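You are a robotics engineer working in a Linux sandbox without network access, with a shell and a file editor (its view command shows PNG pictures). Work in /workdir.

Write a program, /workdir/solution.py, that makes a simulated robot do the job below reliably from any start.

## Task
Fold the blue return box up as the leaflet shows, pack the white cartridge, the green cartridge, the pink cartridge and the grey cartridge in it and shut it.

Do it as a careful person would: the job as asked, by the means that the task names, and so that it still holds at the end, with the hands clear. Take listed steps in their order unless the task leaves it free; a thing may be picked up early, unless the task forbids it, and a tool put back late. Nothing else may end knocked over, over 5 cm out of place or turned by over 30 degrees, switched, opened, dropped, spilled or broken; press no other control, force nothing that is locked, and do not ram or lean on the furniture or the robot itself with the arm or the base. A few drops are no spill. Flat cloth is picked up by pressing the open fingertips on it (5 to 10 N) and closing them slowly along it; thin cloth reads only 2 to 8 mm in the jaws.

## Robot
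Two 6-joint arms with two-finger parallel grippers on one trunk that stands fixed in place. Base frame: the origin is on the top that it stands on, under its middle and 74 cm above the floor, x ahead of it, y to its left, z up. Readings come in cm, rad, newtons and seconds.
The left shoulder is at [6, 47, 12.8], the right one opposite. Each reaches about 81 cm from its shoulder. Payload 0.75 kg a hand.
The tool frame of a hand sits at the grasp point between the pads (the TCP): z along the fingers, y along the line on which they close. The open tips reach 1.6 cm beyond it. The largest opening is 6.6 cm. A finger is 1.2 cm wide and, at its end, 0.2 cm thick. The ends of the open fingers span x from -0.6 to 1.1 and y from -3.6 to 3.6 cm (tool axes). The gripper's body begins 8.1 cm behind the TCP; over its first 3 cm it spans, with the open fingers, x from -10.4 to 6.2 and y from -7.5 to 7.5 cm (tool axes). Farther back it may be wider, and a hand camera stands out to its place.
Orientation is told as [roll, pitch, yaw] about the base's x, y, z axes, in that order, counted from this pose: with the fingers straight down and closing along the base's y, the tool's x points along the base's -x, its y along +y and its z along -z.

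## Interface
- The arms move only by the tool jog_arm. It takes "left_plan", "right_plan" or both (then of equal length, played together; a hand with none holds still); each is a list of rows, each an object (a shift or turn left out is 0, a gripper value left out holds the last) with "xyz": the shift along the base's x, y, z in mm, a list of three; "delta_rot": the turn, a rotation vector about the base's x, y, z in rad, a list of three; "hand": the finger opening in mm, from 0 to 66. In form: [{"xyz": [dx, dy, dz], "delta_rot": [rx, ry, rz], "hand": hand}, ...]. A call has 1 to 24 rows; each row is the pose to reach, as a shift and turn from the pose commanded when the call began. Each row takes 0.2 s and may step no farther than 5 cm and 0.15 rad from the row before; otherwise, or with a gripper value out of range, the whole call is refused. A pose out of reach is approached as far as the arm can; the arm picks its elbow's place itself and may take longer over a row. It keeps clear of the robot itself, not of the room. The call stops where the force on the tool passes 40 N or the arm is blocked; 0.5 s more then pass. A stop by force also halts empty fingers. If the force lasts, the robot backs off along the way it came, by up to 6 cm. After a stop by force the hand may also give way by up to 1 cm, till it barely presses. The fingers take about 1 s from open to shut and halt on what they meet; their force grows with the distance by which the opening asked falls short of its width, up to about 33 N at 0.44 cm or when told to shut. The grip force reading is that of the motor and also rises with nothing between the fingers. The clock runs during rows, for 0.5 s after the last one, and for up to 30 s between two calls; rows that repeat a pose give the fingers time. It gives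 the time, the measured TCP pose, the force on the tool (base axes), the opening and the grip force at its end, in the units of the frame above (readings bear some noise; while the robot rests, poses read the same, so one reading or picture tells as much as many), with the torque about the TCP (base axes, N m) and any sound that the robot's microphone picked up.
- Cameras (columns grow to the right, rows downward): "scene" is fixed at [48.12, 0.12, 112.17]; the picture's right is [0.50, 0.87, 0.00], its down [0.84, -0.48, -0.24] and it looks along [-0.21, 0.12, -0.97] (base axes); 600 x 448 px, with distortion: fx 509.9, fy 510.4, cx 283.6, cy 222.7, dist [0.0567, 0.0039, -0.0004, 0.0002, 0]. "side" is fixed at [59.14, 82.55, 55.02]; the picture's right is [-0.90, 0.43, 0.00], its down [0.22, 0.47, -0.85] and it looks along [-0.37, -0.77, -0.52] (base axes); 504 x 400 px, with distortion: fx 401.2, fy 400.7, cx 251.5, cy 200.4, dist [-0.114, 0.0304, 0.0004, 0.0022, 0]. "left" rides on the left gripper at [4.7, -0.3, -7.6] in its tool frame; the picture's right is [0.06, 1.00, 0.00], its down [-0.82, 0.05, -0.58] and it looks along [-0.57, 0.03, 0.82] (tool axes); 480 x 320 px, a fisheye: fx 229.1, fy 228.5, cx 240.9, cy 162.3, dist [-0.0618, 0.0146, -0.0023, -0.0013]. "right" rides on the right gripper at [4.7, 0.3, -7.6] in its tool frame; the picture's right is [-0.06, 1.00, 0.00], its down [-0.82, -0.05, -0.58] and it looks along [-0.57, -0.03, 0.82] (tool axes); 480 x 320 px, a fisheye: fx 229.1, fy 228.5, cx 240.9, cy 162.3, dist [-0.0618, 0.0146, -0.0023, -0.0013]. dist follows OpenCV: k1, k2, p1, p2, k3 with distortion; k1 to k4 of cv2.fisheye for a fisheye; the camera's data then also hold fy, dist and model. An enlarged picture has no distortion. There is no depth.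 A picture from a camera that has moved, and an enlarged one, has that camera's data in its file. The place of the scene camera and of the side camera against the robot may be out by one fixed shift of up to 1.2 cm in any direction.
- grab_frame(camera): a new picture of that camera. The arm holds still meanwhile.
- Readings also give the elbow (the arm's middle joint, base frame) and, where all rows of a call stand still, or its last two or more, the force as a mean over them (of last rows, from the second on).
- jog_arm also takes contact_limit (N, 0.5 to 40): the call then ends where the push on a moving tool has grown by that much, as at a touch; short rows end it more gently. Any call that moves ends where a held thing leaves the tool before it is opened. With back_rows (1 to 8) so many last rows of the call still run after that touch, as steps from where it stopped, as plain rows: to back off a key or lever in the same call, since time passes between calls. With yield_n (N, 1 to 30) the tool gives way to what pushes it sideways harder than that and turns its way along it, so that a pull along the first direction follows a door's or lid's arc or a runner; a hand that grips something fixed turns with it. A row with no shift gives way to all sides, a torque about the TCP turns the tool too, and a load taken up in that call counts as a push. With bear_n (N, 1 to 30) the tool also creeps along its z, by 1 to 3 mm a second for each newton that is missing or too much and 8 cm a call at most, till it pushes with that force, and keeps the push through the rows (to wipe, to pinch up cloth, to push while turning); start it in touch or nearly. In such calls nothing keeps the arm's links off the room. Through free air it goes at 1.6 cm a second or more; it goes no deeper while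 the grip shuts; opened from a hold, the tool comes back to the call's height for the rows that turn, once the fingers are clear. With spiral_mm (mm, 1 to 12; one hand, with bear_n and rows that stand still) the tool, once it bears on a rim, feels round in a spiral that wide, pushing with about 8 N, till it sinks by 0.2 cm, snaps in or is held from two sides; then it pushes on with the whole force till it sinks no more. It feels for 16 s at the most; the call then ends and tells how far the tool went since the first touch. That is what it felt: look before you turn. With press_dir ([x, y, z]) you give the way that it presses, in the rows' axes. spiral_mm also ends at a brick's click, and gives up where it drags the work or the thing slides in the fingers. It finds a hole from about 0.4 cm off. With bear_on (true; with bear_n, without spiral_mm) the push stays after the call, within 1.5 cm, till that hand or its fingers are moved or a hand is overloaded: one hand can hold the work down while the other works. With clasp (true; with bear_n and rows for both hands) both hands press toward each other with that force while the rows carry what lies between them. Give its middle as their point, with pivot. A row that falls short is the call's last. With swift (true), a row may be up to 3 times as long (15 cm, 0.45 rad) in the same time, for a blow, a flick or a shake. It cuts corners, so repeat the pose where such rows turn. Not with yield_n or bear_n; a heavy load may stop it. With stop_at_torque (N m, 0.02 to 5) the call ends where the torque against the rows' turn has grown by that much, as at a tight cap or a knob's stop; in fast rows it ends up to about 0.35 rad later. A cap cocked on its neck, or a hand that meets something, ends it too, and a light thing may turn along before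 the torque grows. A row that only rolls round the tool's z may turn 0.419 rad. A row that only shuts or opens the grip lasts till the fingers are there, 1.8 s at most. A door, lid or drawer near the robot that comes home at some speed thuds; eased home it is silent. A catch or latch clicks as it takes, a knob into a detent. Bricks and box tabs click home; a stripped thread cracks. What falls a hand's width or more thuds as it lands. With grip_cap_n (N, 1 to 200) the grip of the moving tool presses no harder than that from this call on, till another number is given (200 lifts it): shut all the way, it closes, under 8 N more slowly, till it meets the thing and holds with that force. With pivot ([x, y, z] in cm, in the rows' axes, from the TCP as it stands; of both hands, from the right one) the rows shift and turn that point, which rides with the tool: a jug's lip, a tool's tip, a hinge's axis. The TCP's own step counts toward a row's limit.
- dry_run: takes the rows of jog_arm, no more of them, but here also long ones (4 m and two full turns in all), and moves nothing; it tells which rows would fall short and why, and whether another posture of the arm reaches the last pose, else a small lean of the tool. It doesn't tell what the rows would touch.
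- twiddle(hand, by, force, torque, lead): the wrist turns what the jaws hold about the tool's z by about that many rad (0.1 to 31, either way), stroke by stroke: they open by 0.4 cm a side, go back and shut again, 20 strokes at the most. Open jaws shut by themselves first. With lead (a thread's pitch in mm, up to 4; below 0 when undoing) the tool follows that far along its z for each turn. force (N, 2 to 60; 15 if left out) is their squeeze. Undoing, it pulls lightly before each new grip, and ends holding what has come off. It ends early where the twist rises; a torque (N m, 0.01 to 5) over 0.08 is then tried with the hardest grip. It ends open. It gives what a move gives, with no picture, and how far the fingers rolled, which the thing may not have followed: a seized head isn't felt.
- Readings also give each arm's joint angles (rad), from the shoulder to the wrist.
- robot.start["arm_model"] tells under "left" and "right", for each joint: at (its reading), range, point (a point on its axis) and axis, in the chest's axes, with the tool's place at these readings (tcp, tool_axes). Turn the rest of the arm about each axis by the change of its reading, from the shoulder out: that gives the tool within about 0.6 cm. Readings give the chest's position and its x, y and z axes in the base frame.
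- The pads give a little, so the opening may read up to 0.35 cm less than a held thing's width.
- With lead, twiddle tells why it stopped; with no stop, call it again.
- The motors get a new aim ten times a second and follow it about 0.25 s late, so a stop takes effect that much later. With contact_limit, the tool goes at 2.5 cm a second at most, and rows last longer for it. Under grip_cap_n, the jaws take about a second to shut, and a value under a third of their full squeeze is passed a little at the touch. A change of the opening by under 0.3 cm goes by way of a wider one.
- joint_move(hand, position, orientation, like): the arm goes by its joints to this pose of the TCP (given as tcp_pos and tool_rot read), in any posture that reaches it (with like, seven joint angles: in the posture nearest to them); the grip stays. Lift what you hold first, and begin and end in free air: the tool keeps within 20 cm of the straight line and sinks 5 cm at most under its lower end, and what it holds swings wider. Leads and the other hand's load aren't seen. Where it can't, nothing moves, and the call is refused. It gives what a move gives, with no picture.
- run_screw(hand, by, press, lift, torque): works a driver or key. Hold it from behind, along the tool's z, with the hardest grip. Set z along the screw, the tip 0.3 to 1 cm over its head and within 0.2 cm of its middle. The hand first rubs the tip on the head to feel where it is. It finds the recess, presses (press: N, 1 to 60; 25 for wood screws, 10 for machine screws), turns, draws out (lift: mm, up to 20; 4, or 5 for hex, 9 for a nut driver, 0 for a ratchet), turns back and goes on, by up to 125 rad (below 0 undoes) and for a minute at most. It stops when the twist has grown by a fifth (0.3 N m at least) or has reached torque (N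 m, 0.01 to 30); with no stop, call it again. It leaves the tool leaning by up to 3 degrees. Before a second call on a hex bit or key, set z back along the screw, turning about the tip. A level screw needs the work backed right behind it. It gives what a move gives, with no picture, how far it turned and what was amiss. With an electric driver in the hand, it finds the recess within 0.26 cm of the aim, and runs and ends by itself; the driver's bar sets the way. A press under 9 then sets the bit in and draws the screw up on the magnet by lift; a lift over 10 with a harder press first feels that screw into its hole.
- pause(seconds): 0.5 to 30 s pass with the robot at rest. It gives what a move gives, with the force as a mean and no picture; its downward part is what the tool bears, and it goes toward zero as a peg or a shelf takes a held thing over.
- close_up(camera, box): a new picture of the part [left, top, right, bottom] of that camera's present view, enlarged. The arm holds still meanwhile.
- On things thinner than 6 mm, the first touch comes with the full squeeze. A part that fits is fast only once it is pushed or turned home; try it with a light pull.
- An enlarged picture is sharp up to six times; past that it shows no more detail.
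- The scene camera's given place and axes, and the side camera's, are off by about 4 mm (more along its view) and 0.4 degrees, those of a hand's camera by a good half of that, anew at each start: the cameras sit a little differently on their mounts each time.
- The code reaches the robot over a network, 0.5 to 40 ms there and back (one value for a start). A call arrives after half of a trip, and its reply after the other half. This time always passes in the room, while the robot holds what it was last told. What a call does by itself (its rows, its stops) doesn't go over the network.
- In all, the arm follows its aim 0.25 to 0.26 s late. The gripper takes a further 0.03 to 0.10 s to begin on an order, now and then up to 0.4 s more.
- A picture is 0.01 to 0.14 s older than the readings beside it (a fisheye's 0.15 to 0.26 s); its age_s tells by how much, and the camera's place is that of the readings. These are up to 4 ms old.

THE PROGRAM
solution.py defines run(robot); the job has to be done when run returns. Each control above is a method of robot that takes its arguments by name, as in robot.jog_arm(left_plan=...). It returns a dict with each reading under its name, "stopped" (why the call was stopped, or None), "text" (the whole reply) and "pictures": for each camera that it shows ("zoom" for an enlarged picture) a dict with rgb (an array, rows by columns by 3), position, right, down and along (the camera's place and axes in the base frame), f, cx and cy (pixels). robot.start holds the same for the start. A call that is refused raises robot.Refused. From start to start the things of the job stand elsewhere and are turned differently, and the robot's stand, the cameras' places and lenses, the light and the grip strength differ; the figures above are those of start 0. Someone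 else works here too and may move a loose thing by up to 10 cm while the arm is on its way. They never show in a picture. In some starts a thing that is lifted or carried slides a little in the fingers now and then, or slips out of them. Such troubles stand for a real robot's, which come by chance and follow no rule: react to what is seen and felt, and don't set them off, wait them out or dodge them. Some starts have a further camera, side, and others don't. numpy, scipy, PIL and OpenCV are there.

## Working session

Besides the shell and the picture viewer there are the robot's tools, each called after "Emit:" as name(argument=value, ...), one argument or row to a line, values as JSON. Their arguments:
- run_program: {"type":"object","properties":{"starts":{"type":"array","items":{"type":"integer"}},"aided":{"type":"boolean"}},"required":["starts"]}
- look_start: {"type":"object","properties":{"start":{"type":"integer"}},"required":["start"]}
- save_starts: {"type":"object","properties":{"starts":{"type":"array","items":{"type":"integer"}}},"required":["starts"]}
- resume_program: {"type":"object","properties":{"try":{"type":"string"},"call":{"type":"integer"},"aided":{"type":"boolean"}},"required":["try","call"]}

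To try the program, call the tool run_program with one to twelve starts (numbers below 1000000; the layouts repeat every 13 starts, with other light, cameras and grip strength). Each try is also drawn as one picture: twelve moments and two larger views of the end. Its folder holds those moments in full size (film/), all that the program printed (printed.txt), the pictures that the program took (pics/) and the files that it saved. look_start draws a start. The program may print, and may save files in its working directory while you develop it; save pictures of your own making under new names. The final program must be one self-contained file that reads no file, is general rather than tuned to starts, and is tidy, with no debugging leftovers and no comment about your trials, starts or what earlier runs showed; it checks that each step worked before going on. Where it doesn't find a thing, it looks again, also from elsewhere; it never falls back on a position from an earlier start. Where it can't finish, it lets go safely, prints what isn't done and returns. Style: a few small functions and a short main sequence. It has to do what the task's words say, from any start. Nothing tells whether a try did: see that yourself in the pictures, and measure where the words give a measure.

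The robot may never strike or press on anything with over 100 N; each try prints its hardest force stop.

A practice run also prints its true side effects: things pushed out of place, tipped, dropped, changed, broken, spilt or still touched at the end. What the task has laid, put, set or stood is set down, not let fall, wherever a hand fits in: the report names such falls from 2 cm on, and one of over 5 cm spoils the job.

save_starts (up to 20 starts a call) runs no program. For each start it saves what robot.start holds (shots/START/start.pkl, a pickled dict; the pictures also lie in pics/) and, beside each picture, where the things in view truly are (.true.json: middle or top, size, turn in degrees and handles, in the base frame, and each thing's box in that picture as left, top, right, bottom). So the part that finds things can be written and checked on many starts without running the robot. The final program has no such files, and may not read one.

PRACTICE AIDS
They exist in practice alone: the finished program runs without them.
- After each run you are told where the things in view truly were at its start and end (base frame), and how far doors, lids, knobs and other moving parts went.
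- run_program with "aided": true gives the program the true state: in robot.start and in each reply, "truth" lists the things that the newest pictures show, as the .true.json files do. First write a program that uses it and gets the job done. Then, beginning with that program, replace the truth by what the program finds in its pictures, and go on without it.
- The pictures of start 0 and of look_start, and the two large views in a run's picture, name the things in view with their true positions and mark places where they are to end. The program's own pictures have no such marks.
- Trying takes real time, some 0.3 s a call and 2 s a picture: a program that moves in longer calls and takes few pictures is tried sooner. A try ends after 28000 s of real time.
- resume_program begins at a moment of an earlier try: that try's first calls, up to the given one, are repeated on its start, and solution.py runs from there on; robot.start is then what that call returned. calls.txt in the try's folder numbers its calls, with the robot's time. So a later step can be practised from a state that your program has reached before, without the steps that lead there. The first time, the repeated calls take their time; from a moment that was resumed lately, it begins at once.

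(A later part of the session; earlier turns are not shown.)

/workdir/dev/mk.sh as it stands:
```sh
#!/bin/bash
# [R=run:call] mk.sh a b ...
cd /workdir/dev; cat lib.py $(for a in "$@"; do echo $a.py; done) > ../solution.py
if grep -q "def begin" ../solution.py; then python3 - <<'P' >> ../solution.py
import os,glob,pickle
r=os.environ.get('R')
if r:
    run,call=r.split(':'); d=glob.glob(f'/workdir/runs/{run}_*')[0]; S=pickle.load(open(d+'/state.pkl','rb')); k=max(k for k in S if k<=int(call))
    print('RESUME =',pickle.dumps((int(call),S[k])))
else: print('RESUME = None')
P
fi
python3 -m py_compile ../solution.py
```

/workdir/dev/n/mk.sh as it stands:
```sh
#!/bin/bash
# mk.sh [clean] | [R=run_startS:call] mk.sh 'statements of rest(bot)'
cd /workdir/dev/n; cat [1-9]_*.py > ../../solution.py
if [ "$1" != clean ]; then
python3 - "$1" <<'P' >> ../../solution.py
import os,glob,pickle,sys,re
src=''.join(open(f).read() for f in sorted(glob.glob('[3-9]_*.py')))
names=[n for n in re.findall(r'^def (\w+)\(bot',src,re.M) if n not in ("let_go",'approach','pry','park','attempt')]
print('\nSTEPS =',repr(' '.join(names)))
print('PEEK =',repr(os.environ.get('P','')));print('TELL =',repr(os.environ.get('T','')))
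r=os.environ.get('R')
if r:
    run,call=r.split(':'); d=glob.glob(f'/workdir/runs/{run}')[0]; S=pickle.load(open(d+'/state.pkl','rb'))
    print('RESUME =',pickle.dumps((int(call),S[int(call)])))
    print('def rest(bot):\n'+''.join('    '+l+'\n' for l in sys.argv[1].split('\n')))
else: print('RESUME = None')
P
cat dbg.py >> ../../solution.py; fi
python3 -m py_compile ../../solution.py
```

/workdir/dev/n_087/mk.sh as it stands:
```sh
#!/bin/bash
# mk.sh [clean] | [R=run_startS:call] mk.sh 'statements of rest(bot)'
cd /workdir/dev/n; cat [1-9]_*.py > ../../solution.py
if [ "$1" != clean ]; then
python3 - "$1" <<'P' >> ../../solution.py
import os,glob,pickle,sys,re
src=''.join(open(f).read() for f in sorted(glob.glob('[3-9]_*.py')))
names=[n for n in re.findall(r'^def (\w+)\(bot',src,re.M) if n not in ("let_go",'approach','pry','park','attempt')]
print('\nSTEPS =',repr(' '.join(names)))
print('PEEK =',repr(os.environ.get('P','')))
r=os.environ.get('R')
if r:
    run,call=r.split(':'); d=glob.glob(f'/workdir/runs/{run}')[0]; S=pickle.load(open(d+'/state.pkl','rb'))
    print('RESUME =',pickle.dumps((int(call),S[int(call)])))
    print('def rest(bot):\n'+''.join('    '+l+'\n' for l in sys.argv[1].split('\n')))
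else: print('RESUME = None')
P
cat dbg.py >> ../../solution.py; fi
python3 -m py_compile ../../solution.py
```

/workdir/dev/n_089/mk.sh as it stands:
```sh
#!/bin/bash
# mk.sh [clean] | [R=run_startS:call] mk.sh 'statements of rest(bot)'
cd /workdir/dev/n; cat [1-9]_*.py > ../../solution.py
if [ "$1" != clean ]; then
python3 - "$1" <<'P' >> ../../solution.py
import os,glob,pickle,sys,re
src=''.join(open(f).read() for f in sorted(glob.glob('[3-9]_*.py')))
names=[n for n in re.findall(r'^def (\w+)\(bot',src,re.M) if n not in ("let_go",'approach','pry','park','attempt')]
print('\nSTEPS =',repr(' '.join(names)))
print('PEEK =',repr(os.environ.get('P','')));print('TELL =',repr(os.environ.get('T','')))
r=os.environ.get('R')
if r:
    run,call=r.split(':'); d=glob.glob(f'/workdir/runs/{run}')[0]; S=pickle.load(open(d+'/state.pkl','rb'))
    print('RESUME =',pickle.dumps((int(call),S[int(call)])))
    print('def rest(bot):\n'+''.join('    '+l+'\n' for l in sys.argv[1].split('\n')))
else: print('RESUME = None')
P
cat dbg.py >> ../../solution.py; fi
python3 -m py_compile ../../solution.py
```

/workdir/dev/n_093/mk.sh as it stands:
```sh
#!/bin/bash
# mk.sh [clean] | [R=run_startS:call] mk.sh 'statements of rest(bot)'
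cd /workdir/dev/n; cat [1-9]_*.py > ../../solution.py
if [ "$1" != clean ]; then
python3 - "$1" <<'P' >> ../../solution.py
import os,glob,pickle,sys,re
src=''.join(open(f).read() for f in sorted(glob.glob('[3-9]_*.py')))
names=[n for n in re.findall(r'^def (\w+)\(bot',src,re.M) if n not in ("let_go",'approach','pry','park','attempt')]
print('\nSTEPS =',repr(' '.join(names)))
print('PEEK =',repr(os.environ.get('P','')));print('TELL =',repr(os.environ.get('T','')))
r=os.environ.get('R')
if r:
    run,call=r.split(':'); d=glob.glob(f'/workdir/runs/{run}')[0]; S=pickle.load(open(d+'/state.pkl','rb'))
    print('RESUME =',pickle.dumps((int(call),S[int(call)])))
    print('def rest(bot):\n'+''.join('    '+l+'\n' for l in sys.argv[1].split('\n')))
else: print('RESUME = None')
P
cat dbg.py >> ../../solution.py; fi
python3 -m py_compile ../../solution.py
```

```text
truly, at the start (base frame, cm): blue return box middle [25.6, -5.8, 0.2], turned 63.0 degrees; white cartridge middle [29.5, 45.2, 1.5], turned -153.0 degrees; blue return box inside top [25.3, -5.6, 0.3], turned 63.0 degrees; green cartridge middle [32.2, 39.1, 1.5], turned -159.0 degrees; pink cartridge middle [35.0, 33.0, 1.5], turned -153.0 degrees; grey cartridge middle [37.8, 26.9, 1.5], turned -159.0 degrees; blue return box right outer wall middle [32.0, 6.7, 0.2], turned to 0.0 degrees (shut 90.0, open 0.0); blue return box right wall top middle [33.6, 9.8, 0.2], turned to 0.0 degrees (shut 90.0, open 0.0); blue return box front wall middle [34.3, -10.3, 0.2], turned to 0.0 degrees (shut 90.0, open 0.0); blue return box right front ear middle [40.4, 1.8, 0.2], turned to -0.0 degrees (shut 90.0, open 0.0); blue return box back wall middle [16.9, -1.3, 0.2], turned to -0.0 degrees (shut 90.0, open 0.0);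 blue return box right back ear middle [23.2, 10.6, 0.2], turned to 0.0 degrees (shut 90.0, open 0.0); blue return box right inner wall middle [35.2, 12.8, 0.2], turned to 0.0 degrees (shut 90.0, open 0.0); blue return box left outer wall middle [19.2, -18.2, 0.2], turned to 0.0 degrees (shut 90.0, open 0.0); blue return box right lid wing middle [13.7, 13.9, 0.2], turned to 0.0 degrees (shut 90.0, open 0.0); blue return box lid middle [8.3, 3.1, 0.2], turned to -0.0 degrees (shut 90.0, open 0.0)
truly, at the end (base frame, cm): blue return box middle [29.6, -3.7, 0.2], turned 88.0 degrees; white cartridge middle [29.5, 45.2, 1.5], turned -153.0 degrees; blue return box inside top [29.2, -3.7, 0.3], turned 88.0 degrees; green cartridge middle [32.2, 39.1, 1.5], turned -159.0 degrees; pink cartridge middle [35.0, 33.0, 1.5], turned -153.0 degrees; grey cartridge middle [37.8, 26.9, 1.5], turned -159.0 degrees; small filter tray middle [33.6, 36.1, 0.6], turned -156.0 degrees; blue return box left inner wall middle [28.8, -24.6, 0.3], turned to -0.0 degrees (shut 90.0, open 0.0); blue return box left lid wing middle [17.6, -15.3, 12.1], turned to -1.1 degrees (shut 90.0, open 0.0); blue return box left wall top middle [28.9, -21.2, 0.2], turned to 0.9 degrees (shut 90.0, open 0.0); blue return box left back ear middle [23.8, -15.3, 4.0], turned to 63.1 degrees (shut 90.0, open 0.0); blue return box left front ear middle [33.9, -16.1, 3.6], turned to 55.4 degrees (shut 90.0, open 0.0); blue return box left outer wall middle [29.1, -17.7, 0.2], turned to 0.6 degrees (shut 90.0, open 0.0); blue return box right lid wing middle [18.7, 8.8, 12.2], turned to 2.1 degrees (shut 90.0, open 0.0); blue return box right wall top middle [30.2, 11.2, 5.4], turned to 20.4 degrees (shut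 90.0, open 0.0); blue return box right inner wall middle [30.1, 8.6, 7.2], turned to 79.5 degrees (shut 90.0, open 0.0)
truly, parts that move: blue return box right outer wall turns from 90 (shut) to 0 (open) degrees: 0 at the start, -2.1 to 90.6 on the way, 51.6 at the end; blue return box right wall top turns from 90 (shut) to 0 (open) degrees: 0 at the start, -0.5 to 40.5 on the way, 20.4 at the end; blue return box front wall turns from 90 (shut) to 0 (open) degrees: 0 at the start, 0 to 92.1 on the way, 79.8 at the end; blue return box right front ear turns from 90 (shut) to 0 (open) degrees: -0 at the start, -19.9 to 92.5 on the way, 88.4 at the end; blue return box back wall turns from 90 (shut) to 0 (open) degrees: -0 at the start, -0 to 92 on the way, 68 at the end; blue return box right back ear turns from 90 (shut) to 0 (open) degrees: 0 at the start, -21.6 to 124.3 on the way, 88.4 at the end; blue return box right inner wall turns from 90 (shut) to 0 (open) degrees: 0 at the start, 0 to 134.6 on the way, 79.5 at the end; blue return box left outer wall turns from 90 (shut) to 0 (open) degrees: 0 at the start, -2.1 to 2 on the way, 0.6 at the end
Trying again: the flat box did not slide to its place.
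Trying again: the end wall springs open.
Trying again: the end wall springs open.
Stopped: the end wall springs open. Not done: the left end wall, the right end wall, packing, the lid's wings, shutting the lid.
```

```bash
cd /workdir/dev/n; cp ../../solution.py ../sol_094.py; T="roll_end['left'] lift_end['left'" ./mk.sh; ls ../../runs/094_start51; head -c 1500 ../../runs/094_start51/calls.txt
```

```text
calls.txt
film
film.png
pics
printed.txt
solution.py
1 0.0 s grab_frame
2 3.0 s joint_move
3 4.4 s joint_move
4 4.4 s close_up
5 6.1 s jog_arm
6 7.0 s jog_arm
7 7.9 s jog_arm
8 8.8 s jog_arm
9 9.5 s jog_arm
10 12.1 s jog_arm
11 13.6 s jog_arm
12 14.5 s jog_arm
13 15.4 s jog_arm
14 16.3 s jog_arm
15 17.0 s jog_arm
16 19.6 s jog_arm
17 24.3 s jog_arm
18 25.6 s jog_arm
19 27.2 s jog_arm
20 28.7 s jog_arm
21 30.5 s joint_move
22 30.5 s close_up
23 30.7 s close_up
24 32.4 s joint_move
25 33.4 s pause
26 33.4 s grab_frame
27 36.6 s joint_move
28 37.6 s pause
29 37.6 s grab_frame
30 40.8 s joint_move
31 41.8 s pause
32 41.8 s grab_frame
33 43.9 s joint_move
34 44.9 s pause
35 44.9 s grab_frame
36 47.8 s joint_move
37 48.8 s pause
38 48.8 s grab_frame
39 52.4 s joint_move
40 53.4 s pause
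41 53.4 s grab_frame
42 53.4 s close_up
43 57.6 s joint_move
44 57.6 s close_up
45 59.0 s jog_arm
46 60.0 s jog_arm
47 60.9 s jog_arm
48 61.8 s jog_arm
49 62.8 s pause
50 62.8 s grab_frame
51 62.8 s close_up
52 63.7 s jog_arm
53 65.6 s jog_arm
54 67.5 s joint_move
55 68.5 s pause
56 68.5 s grab_frame
57 71.6 s joint_move
58 72.6 s pause
59 72.6 s grab_frame
60 75.8 s joint_move
61 76.8 s pause
62 76.8 s grab_frame
63 78.8 s joint_move
64 79.8 s pause
65 79.8 s grab_frame
66 82.8 s joint_move
67 83.8 s pause
68 83.8 s grab_frame
69 87.5 s joint_move
70 88.5 s pause
71 88.5 s grab_frame
72 88.5 s close_up
73 92.0 s joint_move
74 92.0 s close_up
75 93.6 s jog_arm
76 94.7 s jog_arm
77 95.7 s pause
78 95.7 s grab_frame
79 95.7 s close_up
80 96.6 s jog_arm
8
```

Emit:
run_program(
  starts=[51,55,53,54],
  aided=true,
)

```text
start 51: the program ran to its end; ended at 904 s after 686 calls; force stops 2, the hardest at 54 N; side effects: none; picture: runs/095_start51/film.png
truly, at the start (base frame, cm): blue return box middle [23.8, -3.0, 0.2], turned 84.0 degrees; white cartridge middle [25.3, 32.2, 1.5], turned 99.0 degrees; blue return box inside top [23.4, -2.9, 0.3], turned 84.0 degrees; green cartridge middle [18.7, 31.5, 1.5], turned 93.0 degrees; pink cartridge middle [12.0, 30.8, 1.5], turned 99.0 degrees; grey cartridge middle [5.4, 30.1, 1.5], turned 93.0 degrees; blue return box front wall middle [33.5, -4.0, 0.2], turned to 0.0 degrees (shut 90.0, open 0.0); blue return box right front ear middle [34.8, 9.4, 0.2], turned to -0.0 degrees (shut 90.0, open 0.0); blue return box right outer wall middle [25.2, 10.9, 0.2], turned to 0.0 degrees (shut 90.0, open 0.0); blue return box right wall top middle [25.6, 14.4, 0.2], turned to 0.0 degrees (shut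 90.0, open 0.0); blue return box back wall middle [14.0, -2.0, 0.2], turned to -0.0 degrees (shut 90.0, open 0.0); blue return box right back ear middle [15.5, 11.4, 0.2], turned to 0.0 degrees (shut 90.0, open 0.0); blue return box left front ear middle [32.0, -17.4, 0.2], turned to -0.0 degrees (shut 90.0, open 0.0); blue return box right inner wall middle [26.0, 17.8, 0.2], turned to 0.0 degrees (shut 90.0, open 0.0); blue return box left outer wall middle [22.3, -16.9, 0.2], turned to 0.0 degrees (shut 90.0, open 0.0); blue return box left wall top middle [21.9, -20.4, 0.2], turned to 0.0 degrees (shut 90.0, open 0.0)
truly, at the end (base frame, cm): blue return box middle [32.2, 15.4, 0.2], turned 89.0 degrees; white cartridge middle [25.3, 33.1, 1.5], turned 101.0 degrees; blue return box inside top [31.8, 15.4, 0.3], turned 89.0 degrees; green cartridge middle [18.7, 32.2, 1.5], turned 95.0 degrees; pink cartridge middle [12.1, 31.2, 1.5], turned 101.0 degrees; grey cartridge middle [5.4, 30.3, 1.5], turned 95.0 degrees; blue return box right lid wing middle [25.7, 27.6, 13.1], turned to -1.0 degrees (shut 90.0, open 0.0); blue return box right wall top middle [32.5, 25.9, 6.5], turned to 85.9 degrees (shut 90.0, open 0.0); blue return box right back ear middle [28.8, 26.0, 3.2], turned to 89.6 degrees (shut 90.0, open 0.0); blue return box tuck flap middle [25.2, 15.6, 22.2], turned to -0.0 degrees (shut 90.0, open 0.0); blue return box right outer wall middle [32.5, 26.2, 3.3], turned to 89.6 degrees (shut 90.0, open 0.0); blue return box right inner wall middle [32.5, 25.5, 3.4], turned to 93.4 degrees (shut 90.0, open 0.0); blue return box right front ear middle [36.2, 25.8, 3.3], turned to 89.6 degrees (shut 90.0, open 0.0); small filter tray middle [15.4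, 31.7, 0.6], turned 98.0 degrees; blue return box lid middle [25.4, 15.6, 12.9], turned to -1.2 degrees (shut 90.0, open 0.0); blue return box back wall middle [25.6, 15.6, 3.3], turned to 90.0 degrees (shut 90.0, open 0.0)
truly, parts that move: blue return box front wall turns from 90 (shut) to 0 (open) degrees: 0 at the start, 0 to 92.1 on the way, 88.6 at the end; blue return box right front ear turns from 90 (shut) to 0 (open) degrees: -0 at the start, -22.4 to 92.5 on the way, 89.6 at the end; blue return box right outer wall turns from 90 (shut) to 0 (open) degrees: 0 at the start, -0.1 to 90.5 on the way, 89.6 at the end; blue return box right wall top turns from 90 (shut) to 0 (open) degrees: 0 at the start, 0 to 98.4 on the way, 85.9 at the end; blue return box back wall turns from 90 (shut) to 0 (open) degrees: -0 at the start, -0 to 91.8 on the way, 90 at the end; blue return box right back ear turns from 90 (shut) to 0 (open) degrees: 0 at the start, -21.3 to 121.4 on the way, 89.6 at the end; blue return box left front ear turns from 90 (shut) to 0 (open) degrees: -0 at the start, -18 to 90.2 on the way, 86.5 at the end; blue return box right inner wall turns from 90 (shut) to 0 (open) degrees: 0 at the start, 0 to 112 on the way, 93.4 at the end
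Trying again: the end flap's edge has not come up.
Trying again: the end flap does not stay up.
Trying again: the end wall springs open.
Trying again: the end wall springs open.
Stopped: the end wall springs open. Not done: the right end wall, packing, the lid's wings, shutting the lid.
calls 686

start 55: the program ran to its end; ended at 615 s after 593 calls; force stops 0; side effects: none; picture: runs/095_start55/film.png
truly, at the start (base frame, cm): blue return box middle [25.6, -5.8, 0.2], turned 63.0 degrees; white cartridge middle [29.5, 45.2, 1.5], turned -153.0 degrees; blue return box inside top [25.3, -5.6, 0.3], turned 63.0 degrees; green cartridge middle [32.2, 39.1, 1.5], turned -159.0 degrees; pink cartridge middle [35.0, 33.0, 1.5], turned -153.0 degrees; grey cartridge middle [37.8, 26.9, 1.5], turned -159.0 degrees; blue return box right outer wall middle [32.0, 6.7, 0.2], turned to 0.0 degrees (shut 90.0, open 0.0); blue return box right wall top middle [33.6, 9.8, 0.2], turned to 0.0 degrees (shut 90.0, open 0.0); blue return box front wall middle [34.3, -10.3, 0.2], turned to 0.0 degrees (shut 90.0, open 0.0); blue return box right front ear middle [40.4, 1.8, 0.2], turned to -0.0 degrees (shut 90.0, open 0.0); blue return box back wall middle [16.9, -1.3, 0.2], turned to -0.0 degrees (shut 90.0, open 0.0); blue return box right back ear middle [23.2, 10.6, 0.2], turned to 0.0 degrees (shut 90.0, open 0.0); blue return box right inner wall middle [35.2, 12.8, 0.2], turned to 0.0 degrees (shut 90.0, open 0.0); blue return box left outer wall middle [19.2, -18.2, 0.2], turned to 0.0 degrees (shut 90.0, open 0.0); blue return box right lid wing middle [13.7, 13.9, 0.2], turned to 0.0 degrees (shut 90.0, open 0.0); blue return box lid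 middle [8.3, 3.1, 0.2], turned to -0.0 degrees (shut 90.0, open 0.0)
truly, at the end (base frame, cm): blue return box middle [29.7, -5.3, 0.2], turned 87.0 degrees; white cartridge middle [29.5, 45.2, 1.5], turned -153.0 degrees; blue return box inside top [29.4, -5.3, 0.3], turned 87.0 degrees; green cartridge middle [32.2, 39.1, 1.5], turned -159.0 degrees; pink cartridge middle [35.0, 33.0, 1.5], turned -153.0 degrees; grey cartridge middle [37.8, 26.9, 1.5], turned -159.0 degrees; small filter tray middle [33.6, 36.1, 0.6], turned -156.0 degrees; blue return box left inner wall middle [28.5, -26.2, 0.3], turned to 0.0 degrees (shut 90.0, open 0.0); blue return box left lid wing middle [17.3, -16.6, 12.1], turned to -0.7 degrees (shut 90.0, open 0.0); blue return box left wall top middle [28.7, -22.7, 0.2], turned to -0.0 degrees (shut 90.0, open 0.0); blue return box left back ear middle [23.9, -16.7, 3.9], turned to 65.5 degrees (shut 90.0, open 0.0); blue return box left outer wall middle [28.9, -19.3, 0.2], turned to 0.7 degrees (shut 90.0, open 0.0); blue return box left front ear middle [33.4, -16.9, 3.6], turned to 72.9 degrees (shut 90.0, open 0.0); blue return box right lid wing middle [18.9, 7.4, 12.1], turned to 2.7 degrees (shut 90.0, open 0.0); blue return box right wall top middle [30.6, 9.5, 5.4], turned to 40.3 degrees (shut 90.0, open 0.0); blue return box right inner wall middle [30.5, 6.6, 6.7], turned to 69.6 degrees (shut 90.0, open 0.0)
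truly, parts that move: blue return box right outer wall turns from 90 (shut) to 0 (open) degrees: 0 at the start, -0.3 to 91.1 on the way, 51.4 at the end; blue return box right wall top turns from 90 (shut) to 0 (open) degrees: 0 at the start, -0.1 to 98.2 on the way, 40.3 at the end; blue return box front wall turns from 90 (shut) to 0 (open) degrees: 0 at the start, 0 to 92 on the way, 79.7 at the end; blue return box right front ear turns from 90 (shut) to 0 (open) degrees: -0 at the start, -19.8 to 111.5 on the way, 88.4 at the end; blue return box back wall turns from 90 (shut) to 0 (open) degrees: -0 at the start, -0 to 91.6 on the way, 69.5 at the end; blue return box right back ear turns from 90 (shut) to 0 (open) degrees: 0 at the start, -20.8 to 125.1 on the way, 88.3 at the end; blue return box right inner wall turns from 90 (shut) to 0 (open) degrees: 0 at the start, 0 to 130.3 on the way, 69.6 at the end; blue return box left outer wall turns from 90 (shut) to 0 (open) degrees: 0 at the start, -1.7 to 3 on the way, 0.7 at the end
Trying again: the flat box did not slide to its place.
Trying again: the end wall springs open.
Trying again: the end wall springs open.
Stopped: the end wall springs open. Not done: the left end wall, the right end wall, packing, the lid's wings, shutting the lid.
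calls 593

start 53: the program ran to its end; ended at 1140 s after 897 calls; force stops 0; side effects: none; picture: runs/095_start53/film.png
truly, at the start (base frame, cm): blue return box middle [24.1, -5.6, 0.2], turned 91.0 degrees; white cartridge middle [12.6, 25.0, 1.5], turned -71.0 degrees; blue return box inside top [23.7, -5.6, 0.3], turned 91.0 degrees; green cartridge middle [19.0, 26.8, 1.5], turned -77.0 degrees; pink cartridge middle [25.5, 28.7, 1.5], turned -71.0 degrees; grey cartridge middle [31.9, 30.5, 1.5], turned -77.0 degrees; blue return box front wall middle [33.9, -5.3, 0.2], turned to 0.0 degrees (shut 90.0, open 0.0); blue return box right front ear middle [33.5, 8.2, 0.2], turned to -0.0 degrees (shut 90.0, open 0.0); blue return box right outer wall middle [23.8, 8.4, 0.2], turned to 0.0 degrees (shut 90.0, open 0.0); blue return box right wall top middle [23.7, 11.9, 0.2], turned to 0.0 degrees (shut 90.0, open 0.0); blue return box back wall middle [14.3, -5.8, 0.2], turned to -0.0 degrees (shut 90.0, open 0.0); blue return box right inner wall middle [23.6, 15.4, 0.2], turned to 0.0 degrees (shut 90.0, open 0.0); blue return box right back ear middle [14.1, 7.7, 0.2], turned to 0.0 degrees (shut 90.0, open 0.0); blue return box left front ear middle [34.1, -18.8, 0.2], turned to -0.0 degrees (shut 90.0, open 0.0); blue return box left outer wall middle [24.5, -19.6, 0.2], turned to 0.0 degrees (shut 90.0, open 0.0); blue return box left wall top middle [24.6, -23.0, 0.2], turned to 0.0 degrees (shut 90.0, open 0.0)
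truly, at the end (base frame, cm): blue return box middle [28.0, -6.1, 0.2], turned 88.0 degrees; white cartridge middle [24.9, -11.1, 1.4], turned -2.0 degrees; blue return box inside top [27.6, -6.1, 0.3], turned 88.0 degrees; green cartridge middle [25.2, -4.7, 1.4], turned -1.0 degrees; pink cartridge middle [30.4, -8.0, 1.4], turned -1.0 degrees; grey cartridge middle [30.4, -1.5, 1.4], turned -2.0 degrees; small filter tray middle [22.3, 27.8, 0.6], turned -74.0 degrees; blue return box left wall top middle [27.6, -16.7, 6.4], turned to 93.6 degrees (shut 90.0, open 0.0); blue return box left outer wall middle [27.5, -17.0, 3.3], turned to 89.6 degrees (shut 90.0, open 0.0); blue return box left front ear middle [31.2, -16.8, 3.2], turned to 89.6 degrees (shut 90.0, open 0.0); blue return box left inner wall middle [27.6, -16.3, 3.3], turned to 85.8 degrees (shut 90.0, open 0.0); blue return box left back ear middle [24.0, -16.5, 3.1], turned to 89.6 degrees (shut 90.0, open 0.0); blue return box left lid wing middle [27.6, -15.4, 3.9], turned to 101.1 degrees (shut 90.0, open 0.0); blue return box right wall top middle [28.4, 4.4, 6.4], turned to 91.1 degrees (shut 90.0, open 0.0); blue return box lid middle [28.0, -6.1, 6.2], turned to 90.9 degrees (shut 90.0, open 0.0); blue return box right outer wall middle [28.5, 4.7, 3.3], turned to 89.6 degrees (shut 90.0, open 0.0)
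truly, parts that move: blue return box front wall turns from 90 (shut) to 0 (open) degrees: 0 at the start, 0 to 92.1 on the way, 89.2 at the end; blue return box right front ear turns from 90 (shut) to 0 (open) degrees: -0 at the start, -21 to 113.1 on the way, 89.6 at the end; blue return box right outer wall turns from 90 (shut) to 0 (open) degrees: 0 at the start, -0.4 to 91.1 on the way, 89.6 at the end; blue return box right wall top turns from 90 (shut) to 0 (open) degrees: 0 at the start, -0.1 to 98.3 on the way, 91.1 at the end; blue return box back wall turns from 90 (shut) to 0 (open) degrees: -0 at the start, -0 to 92 on the way, 91.1 at the end; blue return box right inner wall turns from 90 (shut) to 0 (open) degrees: 0 at the start, 0 to 111.5 on the way, 88.3 at the end; blue return box right back ear turns from 90 (shut) to 0 (open) degrees: 0 at the start, -20.3 to 124.2 on the way, 89.6 at the end; blue return box left front ear turns from 90 (shut) to 0 (open) degrees: -0 at the start, -14.3 to 123 on the way, 89.6 at the end
Trying again: the end wall springs open.
calls 897

start 54: the program ran to its end; ended at 1152 s after 873 calls; force stops 0; side effects: none; picture: runs/095_start54/film.png
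truly, at the start (base frame, cm): blue return box middle [22.8, -6.9, 0.2], turned 80.0 degrees; white cartridge middle [34.0, 44.6, 1.5], turned -175.0 degrees; blue return box inside top [22.4, -6.8, 0.3], turned 80.0 degrees; green cartridge middle [34.2, 37.9, 1.5], turned 179.0 degrees; pink cartridge middle [34.5, 31.2, 1.5], turned -175.0 degrees; grey cartridge middle [34.7, 24.5, 1.5], turned 179.0 degrees; blue return box right outer wall middle [25.1, 6.9, 0.2], turned to 0.0 degrees (shut 90.0, open 0.0); blue return box right front ear middle [34.5, 4.8, 0.2], turned to -0.0 degrees (shut 90.0, open 0.0); blue return box front wall middle [32.4, -8.5, 0.2], turned to 0.0 degrees (shut 90.0, open 0.0); blue return box right wall top middle [25.7, 10.4, 0.2], turned to 0.0 degrees (shut 90.0, open 0.0); blue return box right inner wall middle [26.2, 13.7, 0.2], turned to 0.0 degrees (shut 90.0, open 0.0); blue return box right back ear middle [15.5, 8.0, 0.2], turned to 0.0 degrees (shut 90.0, open 0.0); blue return box back wall middle [13.1, -5.3, 0.2], turned to -0.0 degrees (shut 90.0, open 0.0); small filter tray middle [34.4, 34.6, 0.6], turned -178.0 degrees; blue return box left front ear middle [30.1, -21.8, 0.2], turned to -0.0 degrees (shut 90.0, open 0.0); blue return box left outer wall middle [20.4, -20.7, 0.2], turned to 0.0 degrees (shut 90.0, open 0.0)
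truly, at the end (base frame, cm): blue return box middle [25.3, -4.9, 0.2], turned 87.0 degrees; white cartridge middle [22.3, -9.6, 1.4], turned 179.0 degrees; blue return box inside top [24.9, -4.8, 0.3], turned 87.0 degrees; green cartridge middle [22.4, -3.5, 1.4], turned 177.0 degrees; pink cartridge middle [27.9, -0.2, 1.4], turned 177.0 degrees; grey cartridge middle [28.0, -6.8, 1.4], turned 179.0 degrees; small filter tray middle [34.4, 34.6, 0.6], turned -178.0 degrees; blue return box left wall top middle [24.8, -15.4, 6.4], turned to 93.5 degrees (shut 90.0, open 0.0); blue return box left outer wall middle [24.7, -15.7, 3.3], turned to 89.6 degrees (shut 90.0, open 0.0); blue return box left front ear middle [28.5, -15.5, 3.2], turned to 89.6 degrees (shut 90.0, open 0.0); blue return box left inner wall middle [24.8, -15.0, 3.3], turned to 85.8 degrees (shut 90.0, open 0.0); blue return box left back ear middle [21.2, -15.2, 3.1], turned to 89.6 degrees (shut 90.0, open 0.0); blue return box left lid wing middle [24.9, -14.3, 3.9], turned to 95.3 degrees (shut 90.0, open 0.0); blue return box right wall top middle [25.9, 5.7, 6.4], turned to 91.7 degrees (shut 90.0, open 0.0); blue return box right outer wall middle [25.9, 6.0, 3.3], turned to 89.6 degrees (shut 90.0, open 0.0); blue return box right back ear middle [22.3, 5.8, 3.1], turned to 89.6 degrees (shut 90.0, open 0.0)
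truly, parts that move: blue return box right outer wall turns from 90 (shut) to 0 (open) degrees: 0 at the start, -2.6 to 91.2 on the way, 89.6 at the end; blue return box right front ear turns from 90 (shut) to 0 (open) degrees: -0 at the start, -20.5 to 113.4 on the way, 89.6 at the end; blue return box front wall turns from 90 (shut) to 0 (open) degrees: 0 at the start, 0 to 92.1 on the way, 89.2 at the end; blue return box right wall top turns from 90 (shut) to 0 (open) degrees: 0 at the start, -0.1 to 98.2 on the way, 91.7 at the end; blue return box right inner wall turns from 90 (shut) to 0 (open) degrees: 0 at the start, -0.2 to 111 on the way, 87.6 at the end; blue return box right back ear turns from 90 (shut) to 0 (open) degrees: 0 at the start, -21.6 to 122.4 on the way, 89.6 at the end; blue return box back wall turns from 90 (shut) to 0 (open) degrees: -0 at the start, -0 to 92 on the way, 91.2 at the end; blue return box left front ear turns from 90 (shut) to 0 (open) degrees: -0 at the start, -11.8 to 118.2 on the way, 89.6 at the end
calls 873
```

```bash
cd /workdir/dev/n; ./lg.sh 095_start55 | awk '/pry_end/{p=1} p' | grep -v " lag " | cut -c1-165 | head -130
```

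```text
187 >> pry_end[] t 265
199 bear 2 l tip [23.2 0.1 3.1] F [1 1 10] gap 6.5
206 look l [27.6 -19.4 90] i+=12/11
206 >> lift_end['left', 34, '.'] t 290
222 tell l tip [20.4 -0.4 4.6] F [0 2 -8] gap 6.6 f 0.1 [-0 -0.1 0.1] oti 3/3/14 FB 91/66 ears 74/66
226 tell l tip [8.4 -0.7 10.2] F [-12 28 4] gap 6.6 f 0.0 [-0 -0.2 0.1] oti 91/20/15 FB 89/60 ears 112/95
230 tell l tip [25.1 -0.8 9.2] F [8 -11 -5] gap 6.6 f 0.0 [-0 -0.2 0.1] oti 44/6/12 FB 90/60 ears 87/66
230 >> look_at_flap['left'] t 311
233 look l [27.5 -19.4 89.9] B=68/60 L=1 fe+=74/87 i+=9/12 o+=44/44 t+=9/6
235 >> drag['right', '.'] t 325
239 look [28.2 -3.9 89] 
239 >> release['right'] t 330
241 grip 4.0 r tip [-2.4 -6.4 3] F [4 5 -2] gap 4.01
242 >> hold_box['left', '.', 10] t 336
242 >> hold_front['left', 1] t 336
244 look [28.1 -3.8 88.9] fe+=74/76 F=81/79
253 grip 0.0 l tip [2.7 -6.4 2.8] F [12 -18 -1] gap 0.21
253 >> drag['left', '.'] t 349
254 look [27.6 -3.8 88.4] fe+=74/84 F=90/88 o+=44/39
255 bear 10 l tip [2.4 -7.1 2.8] F [8 -12 12] gap 0.22
255 >> push_ears['right'] t 351
257 look [27.8 -4.2 88.2] 
270 look r [28.5 -3.9 87.3] fe+=74/88 o+=44/36 be-=65/65 fe-=70/73
270 >> lie_across_ears[] t 376
276 bear 2 r tip [-9.1 3.9 7.4] F [2 1 6] gap 6.0
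278 bear 7 r tip [-8.8 -0.5 7] F [-9 -4 12] gap 5.99
279 look [28.6 -4 87.2] be+=66/80 B=88 o+=44/18 be-=65/77
279 >> release['left'] t 392
281 grip 4.0 l tip [2.7 -6.6 3] F [-5 8 -1] gap 4.02
282 >> crease_ears['left'] t 398
284 look [28.6 -3.9 87.9] fe-=70/69
305 look l [28.8 -3.8 86.5] be+=86 fe+=88 o+=24 be-=65/75
305 >> roll_end['left'] t 428
305 >> lift_end['left'] t 428
307 look [28.7 -3.8 86.5] err [-0.3 0.1 -0.5] B=88/91
315 look l [28.7 -3.8 86.5] err [-0.3 0.1 -0.5]
324 tell l tip [20.1 -0.4 5.7] F [-8 6 2] gap 6.57 f 0.0 [0.3 -0.1 0.5] oti 30/6/12 FB -/- ears 87/87
328 tell l tip [5.2 -0.8 11.5] F [-7 14 2] gap 6.58 f 0.5 [0.5 -1.3 0.5] oti 90/28/27 FB -/- ears 90/-
332 tell l tip [25 -0.7 9.6] F [9 -4 -4] gap 6.57 f 0.0 [0.5 -1.3 0.5] oti -/10/12 FB 90/91 ears -/-
332 >> look_at_flap['left'] t 454
335 look l [29.1 -5 86.8] L=1/-0 i+=14/12 o+=44 t+=11/10 be-=65/94 fe-=70/93
337 look [28.9 -5 86.9] err [-0.3 0.2 -0.1]
341 tell l tip [24.2 -0.5 6] F [3 1 5] gap 5.48 f 0.0 [0.3 -0.2 0.1] oti -/10/12 FB 90/91 ears -/-
346 look l [28.9 -5 86.9] err [-0.3 0.2 -0.1] o+=44/45
350 tell l tip [18.4 -0.4 5.4] F [-9 6 4] gap 5.48 f 0.1 [0.3 -0.2 0.1] oti 47/10/12 FB -/- ears 87/88
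354 tell l tip [14.8 -0.4 5.5] F [-7 9 3] gap 5.48 f 0.0 [0.3 -0.2 0.1] oti 71/11/12 FB -/- ears 88/89
358 tell l tip [12.6 -0.4 5.6] F [-7 10 3] gap 5.45 f 0.0 [0.3 -0.2 0.1] oti 87/11/12 FB -/- ears 89/90
362 tell l tip [10.3 -0.7 5.9] F [-6 13 5] gap 5.48 f 0.0 [0.4 -0.3 0.1] oti 90/36/26 FB -/- ears 90/90
366 tell l tip [9.4 -0.6 5] F [-7 8 4] gap 4.69 f 0.9 [0.4 -0.3 0.1] oti 90/73/28 FB -/- ears 90/90
370 tell l tip [9.9 -0.6 4.9] F [-7 12 2] gap 4.22 f 0.4 [0.4 -0.3 0.1] oti 88/91/27 FB -/- ears 90/90
374 tell l tip [9.9 -0.4 4.3] F [-8 10 2] gap 4.0 f 1.7 [0.4 -0.3 0.1] oti 88/98/35 FB -/- ears 90/90
378 tell l tip [9.8 -0.4 3.3] F [-8 12 2] gap 4.0 f 0.5 [0.4 -0.3 0.1] oti 89/98/46 FB -/- ears 90/90
382 tell l tip [10.1 -0.3 2.7] F [-8 14 0] gap 3.86 f 0.5 [0.4 -0.3 0.1] oti 89/98/56 FB -/- ears 90/90
383 ! the left forearm leant on something, up to 19 N
386 tell l tip [10.3 -0.7 4.1] F [-5 10 6] gap 3.27 f 2.7 tilt 2 [0.2 -0.3 0.1] oti 89/98/63 FB -/- ears 90/90
387 ! the left forearm leant on something, up to 17 N
390 tell l tip [10.1 -0.3 3.9] F [9 -26 7] gap 2.54 f 9.8 tilt 2 [-0 -0.2 2.1] oti 89/98/63 FB -/- ears 90/90
391 ! the left forearm leant on something, up to 6 N
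394 tell l tip [10.2 -0.3 4] F [3 -14 6] gap 1.98 f 18.8 tilt 2 [-0.1 -0.2 2.1] oti 90/78/89 FB -/- ears 90/90
394 grip 0.0 l tip [10.2 -0.3 4] F [3 -14 6] gap 1.98
398 tell l tip [10.2 -0.3 4] F [5 -13 5] gap 1.96 f 11.8 tilt 2 [-0 -0.2 2.1] oti 90/77/91 FB -/- ears 90/90
398 grip 0 l tip [10.2 -0.3 4] F [5 -13 5] gap 1.96
399 ! the left forearm leant on something, up to 14 N
402 tell l tip [10.2 -0.6 3.5] F [0 -9 20] gap 1.96 f 11.6 tilt 1 [0.1 -0.3 1.1] oti 90/76/92 FB -/- ears 90/90
402 bear 18 l tip [10.2 -0.6 3.5] F [0 -9 20] gap 1.96
403 ! the left forearm leant on something, up to 14 N
407 tell l tip [10.6 -0.7 4.4] F [-10 16 0] gap 4.46 f 0.6 [0.1 -0.1 1.1] oti 87/71/75 FB -/- ears 90/90
407 grip 4.47 l tip [10.6 -0.7 4.4] F [-10 16 0] gap 4.46
411 tell l tip [11.8 -0.4 8.9] F [9 -18 2] gap 4.45 f 0.0 [0.1 0 1.1] oti 51/57/56 FB -/- ears 88/88
415 tell l tip [23.5 -0.4 9.7] F [1 -2 4] gap 6.56 f 0.0 [0.1 0 1.1] oti -/57/- FB 91/91 ears -/-
415 >> look_at_flap['left', '.'] t 500
418 look l [28.9 -4.8 88.4] L=2/0 i+=58 o+=51 t+=53/57 be-=65/91 fe-=70/82
418 FAILED roll_end the end wall springs open
418 >> roll_end['left'] t 501
424 tell l tip [24.3 -0.4 5.9] F [-1 0 5] gap 5.46 f 0.1 [0 -0.2 -0.4] oti -/57/- FB 91/92 ears -/-
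428 look l [29 -4.7 88.4] o+=51/51
432 tell l tip [18.3 -0.4 5.6] F [-8 7 3] gap 5.46 f 0.1 [0 -0.2 -0.4] oti 51/57/55 FB -/- ears 88/88
436 tell l tip [14.7 -0.4 5.5] F [-8 8 4] gap 5.46 f 0.1 [0 -0.2 -0.4] oti 51/57/55 FB -/- ears 88/88
440 tell l tip [12.4 -0.4 5.7] F [-8 9 3] gap 5.46 f 0.1 [0 -0.2 -0.4] oti 51/57/55 FB -/- ears 88/88
444 tell l tip [10 -0.5 5.4] F [-7 11 4] gap 5.51 f 0.6 [0 -0.2 -0.4] oti 79/57/55 FB -/- ears 89/89
448 tell l tip [9.7 -0.4 4.6] F [-7 11 1] gap 4.44 f 1.2 [0 -0.2 -0.4] oti 80/61/58 FB -/- ears 89/89
452 tell l tip [9.7 -0.5 4.9] F [-3 6 3] gap 4.27 f 2.3 [0 -0.2 -0.4] oti 80/47/76 FB -/- ears 89/89
453 ! stopped in row 4 (left hand): the held thing left the tool
456 tell l tip [9.6 -0.5 4.7] F [3 -4 2] gap 3.91 f 1.6 [0 -0.2 -0.4] oti 83/41/88 FB -/- ears 89/89
460 tell l tip [9.6 -0.7 4.5] F [-7 14 2] gap 3.99 f 0.6 [0 -0.1 -0.4] oti 84/48/84 FB -/- ears 89/89
464 tell l tip [9.6 -0.6 4.2] F [-6 10 2] gap 3.83 f 1.4 [0 -0.1 -0.4] oti 86/48/91 FB -/- ears 90/90
468 tell l tip [9.9 -0.6 4] F [-6 11 1] gap 3.53 f 12.0 [0 -0.1 -0.4] oti 87/43/103 FB -/- ears 90/90
469 ! stopped in row 4 (left hand): the held thing left the tool
472 tell l tip [10.6 -0.6 3.8] F [-2 5 -1] gap 2.32 f 0.7 [0 -0.1 -0.4] oti 89/72/96 FB -/- ears 90/90
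476 tell l tip [10.7 -0.7 3.9] F [7 -13 -0] gap 1.22 f 20.8 [0 -0.2 -0.4] oti 90/66/114 FB -/- ears 90/90
476 grip 0.0 l tip [10.7 -0.7 3.9] F [7 -13 -0] gap 1.22
480 tell l tip [10.6 -0.7 3.9] F [8 -15 0] gap 1.23 f 12.1 [0 -0.2 -0.4] oti 90/66/114 FB -/- ears 90/90
480 grip 0 l tip [10.6 -0.7 3.9] F [8 -15 0] gap 1.23
484 tell l tip [10.6 -1 3.3] F [-0 1 17] gap 1.23 f 11.4 [0.1 -0.2 -0.4] oti 90/66/114 FB -/- ears 90/90
484 bear 18 l tip [10.6 -1 3.3] F [-0 1 17] gap 1.23
489 tell l tip [10.4 -1 4.3] F [0 -1 -1] gap 4.08 f 0.0 [0.1 -0.2 -0.4] oti 87/66/83 FB -/- ears 90/90
489 grip 4.07 l tip [10.4 -1 4.3] F [0 -1 -1] gap 4.08
493 tell l tip [11 -0.3 9.6] F [10 -18 1] gap 4.08 f 0.0 [0.1 -0.2 -0.4] oti 52/53/64 FB -/- ears 88/88
497 tell l tip [22.6 -0.4 10.4] F [1 -1 5] gap 6.55 f 0.1 [0.1 -0.2 -0.4] oti -/53/64 FB 92/92 ears -/-
497 >> look_at_flap['left', '.'] t 548
500 look l [29.1 -4.8 87.8] i+=63/64 o+=50 t+=53/53
500 FAILED roll_end the end wall springs open
500 >> roll_end['left'] t 549
506 tell l tip [24.3 -0.3 5.9] F [1 -2 4] gap 5.47 f 0.0 [-0 -0.1 0.2] oti 51/53/- FB 92/92 ears -/-
517 tell l tip [18.4 -0.3 5.9] F [-8 7 3] gap 5.47 f 0.2 [0 -0.1 0.2] oti 51/53/64 FB -/- ears 88/88
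521 tell l tip [14.6 -0.4 6.1] F [-7 8 4] gap 5.47 f 0.0 [0 -0.1 0.2] oti 51/53/64 FB -/- ears 88/88
525 tell l tip [12.4 -0.5 6.2] F [-9 9 2] gap 5.47 f 0.3 [0 -0.1 0.2] oti 52/53/64 FB -/- ears 88/88
529 tell l tip [10 -0.5 6] F [-6 11 3] gap 5.5 f 1.1 [0 -0.1 0.2] oti 80/53/64 FB -/- ears 89/89
533 tell l tip [9.5 -0.5 4.8] F [-7 10 -1] gap 4.72 f 0.6 [0 -0.1 0.2] oti 81/53/64 FB -/- ears 89/89
537 tell l tip [9.9 -0.5 5.1] F [-8 11 0] gap 4.16 f 0.4 [0 -0.1 0.2] oti 80/53/69 FB -/- ears 89/89
541 tell l tip [9.8 -0.5 5] F [-6 12 2] gap 3.96 f 1.5 [0 -0.1 0.2] oti 82/39/88 FB -/- ears 89/89
545 tell l tip [9.5 -0.5 4.2] F [-7 11 5] gap 4.04 f 1.0 [0 -0.1 0.2] oti 85/34/101 FB -/- ears 89/89
549 tell l tip [9.5 -0.6 4.1] F [-6 11 7] gap 4.01 f 9.3 [0 -0.1 0.2] oti 86/31/106 FB -/- ears 90/90
553 tell l tip [9.8 -0.5 3.9] F [-5 8 5] gap 3.54 f 15.9 [0 -0 0.2] oti 89/14/130 FB -/- ears 90/90
554 ! stopped in row 4 (left hand): the held thing left the tool
557 tell l tip [10.7 -0.5 3.5] F [-5 9 -2] gap 2.27 f 1.0 [0 -0 0.2] oti 90/53/118 FB -/- ears 90/90
561 tell l tip [10.7 -0.6 3.9] F [-0 3 -4] gap 1.23 f 21.4 tilt 1 [0 -0 0.2] oti 90/59/121 FB -/- ears 90/90
561 grip 0.0 l tip [10.7 -0.6 3.9] F [-0 3 -4] gap 1.23
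565 tell l tip [10.7 -0.7 4] F [2 -4 -4] gap 1.24 f 13.2 tilt 2 [0.1 -0 -0.8] oti 90/60/120 FB -/- ears 90/90
565 grip 0 l tip [10.7 -0.7 4] F [2 -4 -4] gap 1.24
569 tell l tip [10.7 -1.2 3.1] F [-1 2 15] gap 1.27 f 11.2 [0.2 -0.1 -0.8] oti 90/60/119 FB -/- ears 90/90
569 bear 18 l tip [10.7 -1.2 3.1] F [-1 2 15] gap 1.27
574 tell l tip [10.5 -1.2 4] F [-1 -1 0] gap 4.12 f 0.4 [0.3 -0.1 -0.8] oti 88/58/94 FB -/- ears 90/90
574 grip 4.11 l tip [10.5 -1.2 4] F [-1 -1 0] gap 4.12
578 tell l tip [10.7 -0.2 9.5] F [10 -19 2] gap 4.11 f 0.0 [0.2 -0.1 -0.8] oti 51/43/74 FB -/- ears 88/88
582 tell l tip [22.6 -0.2 10.4] F [1 -2 5] gap 6.6 f 0.0 [0.2 -0.1 -0.8] oti -/43/74 FB 92/91 ears -/-
582 >> look_at_flap['left', '.'] t 595
585 look l [29.4 -4.7 86.4] L=-3/-4 i+=63/74 o+=49 t+=55/43
585 FAILED roll_end the end wall springs open
585 FAILED fold_left_end the end wall springs open
```

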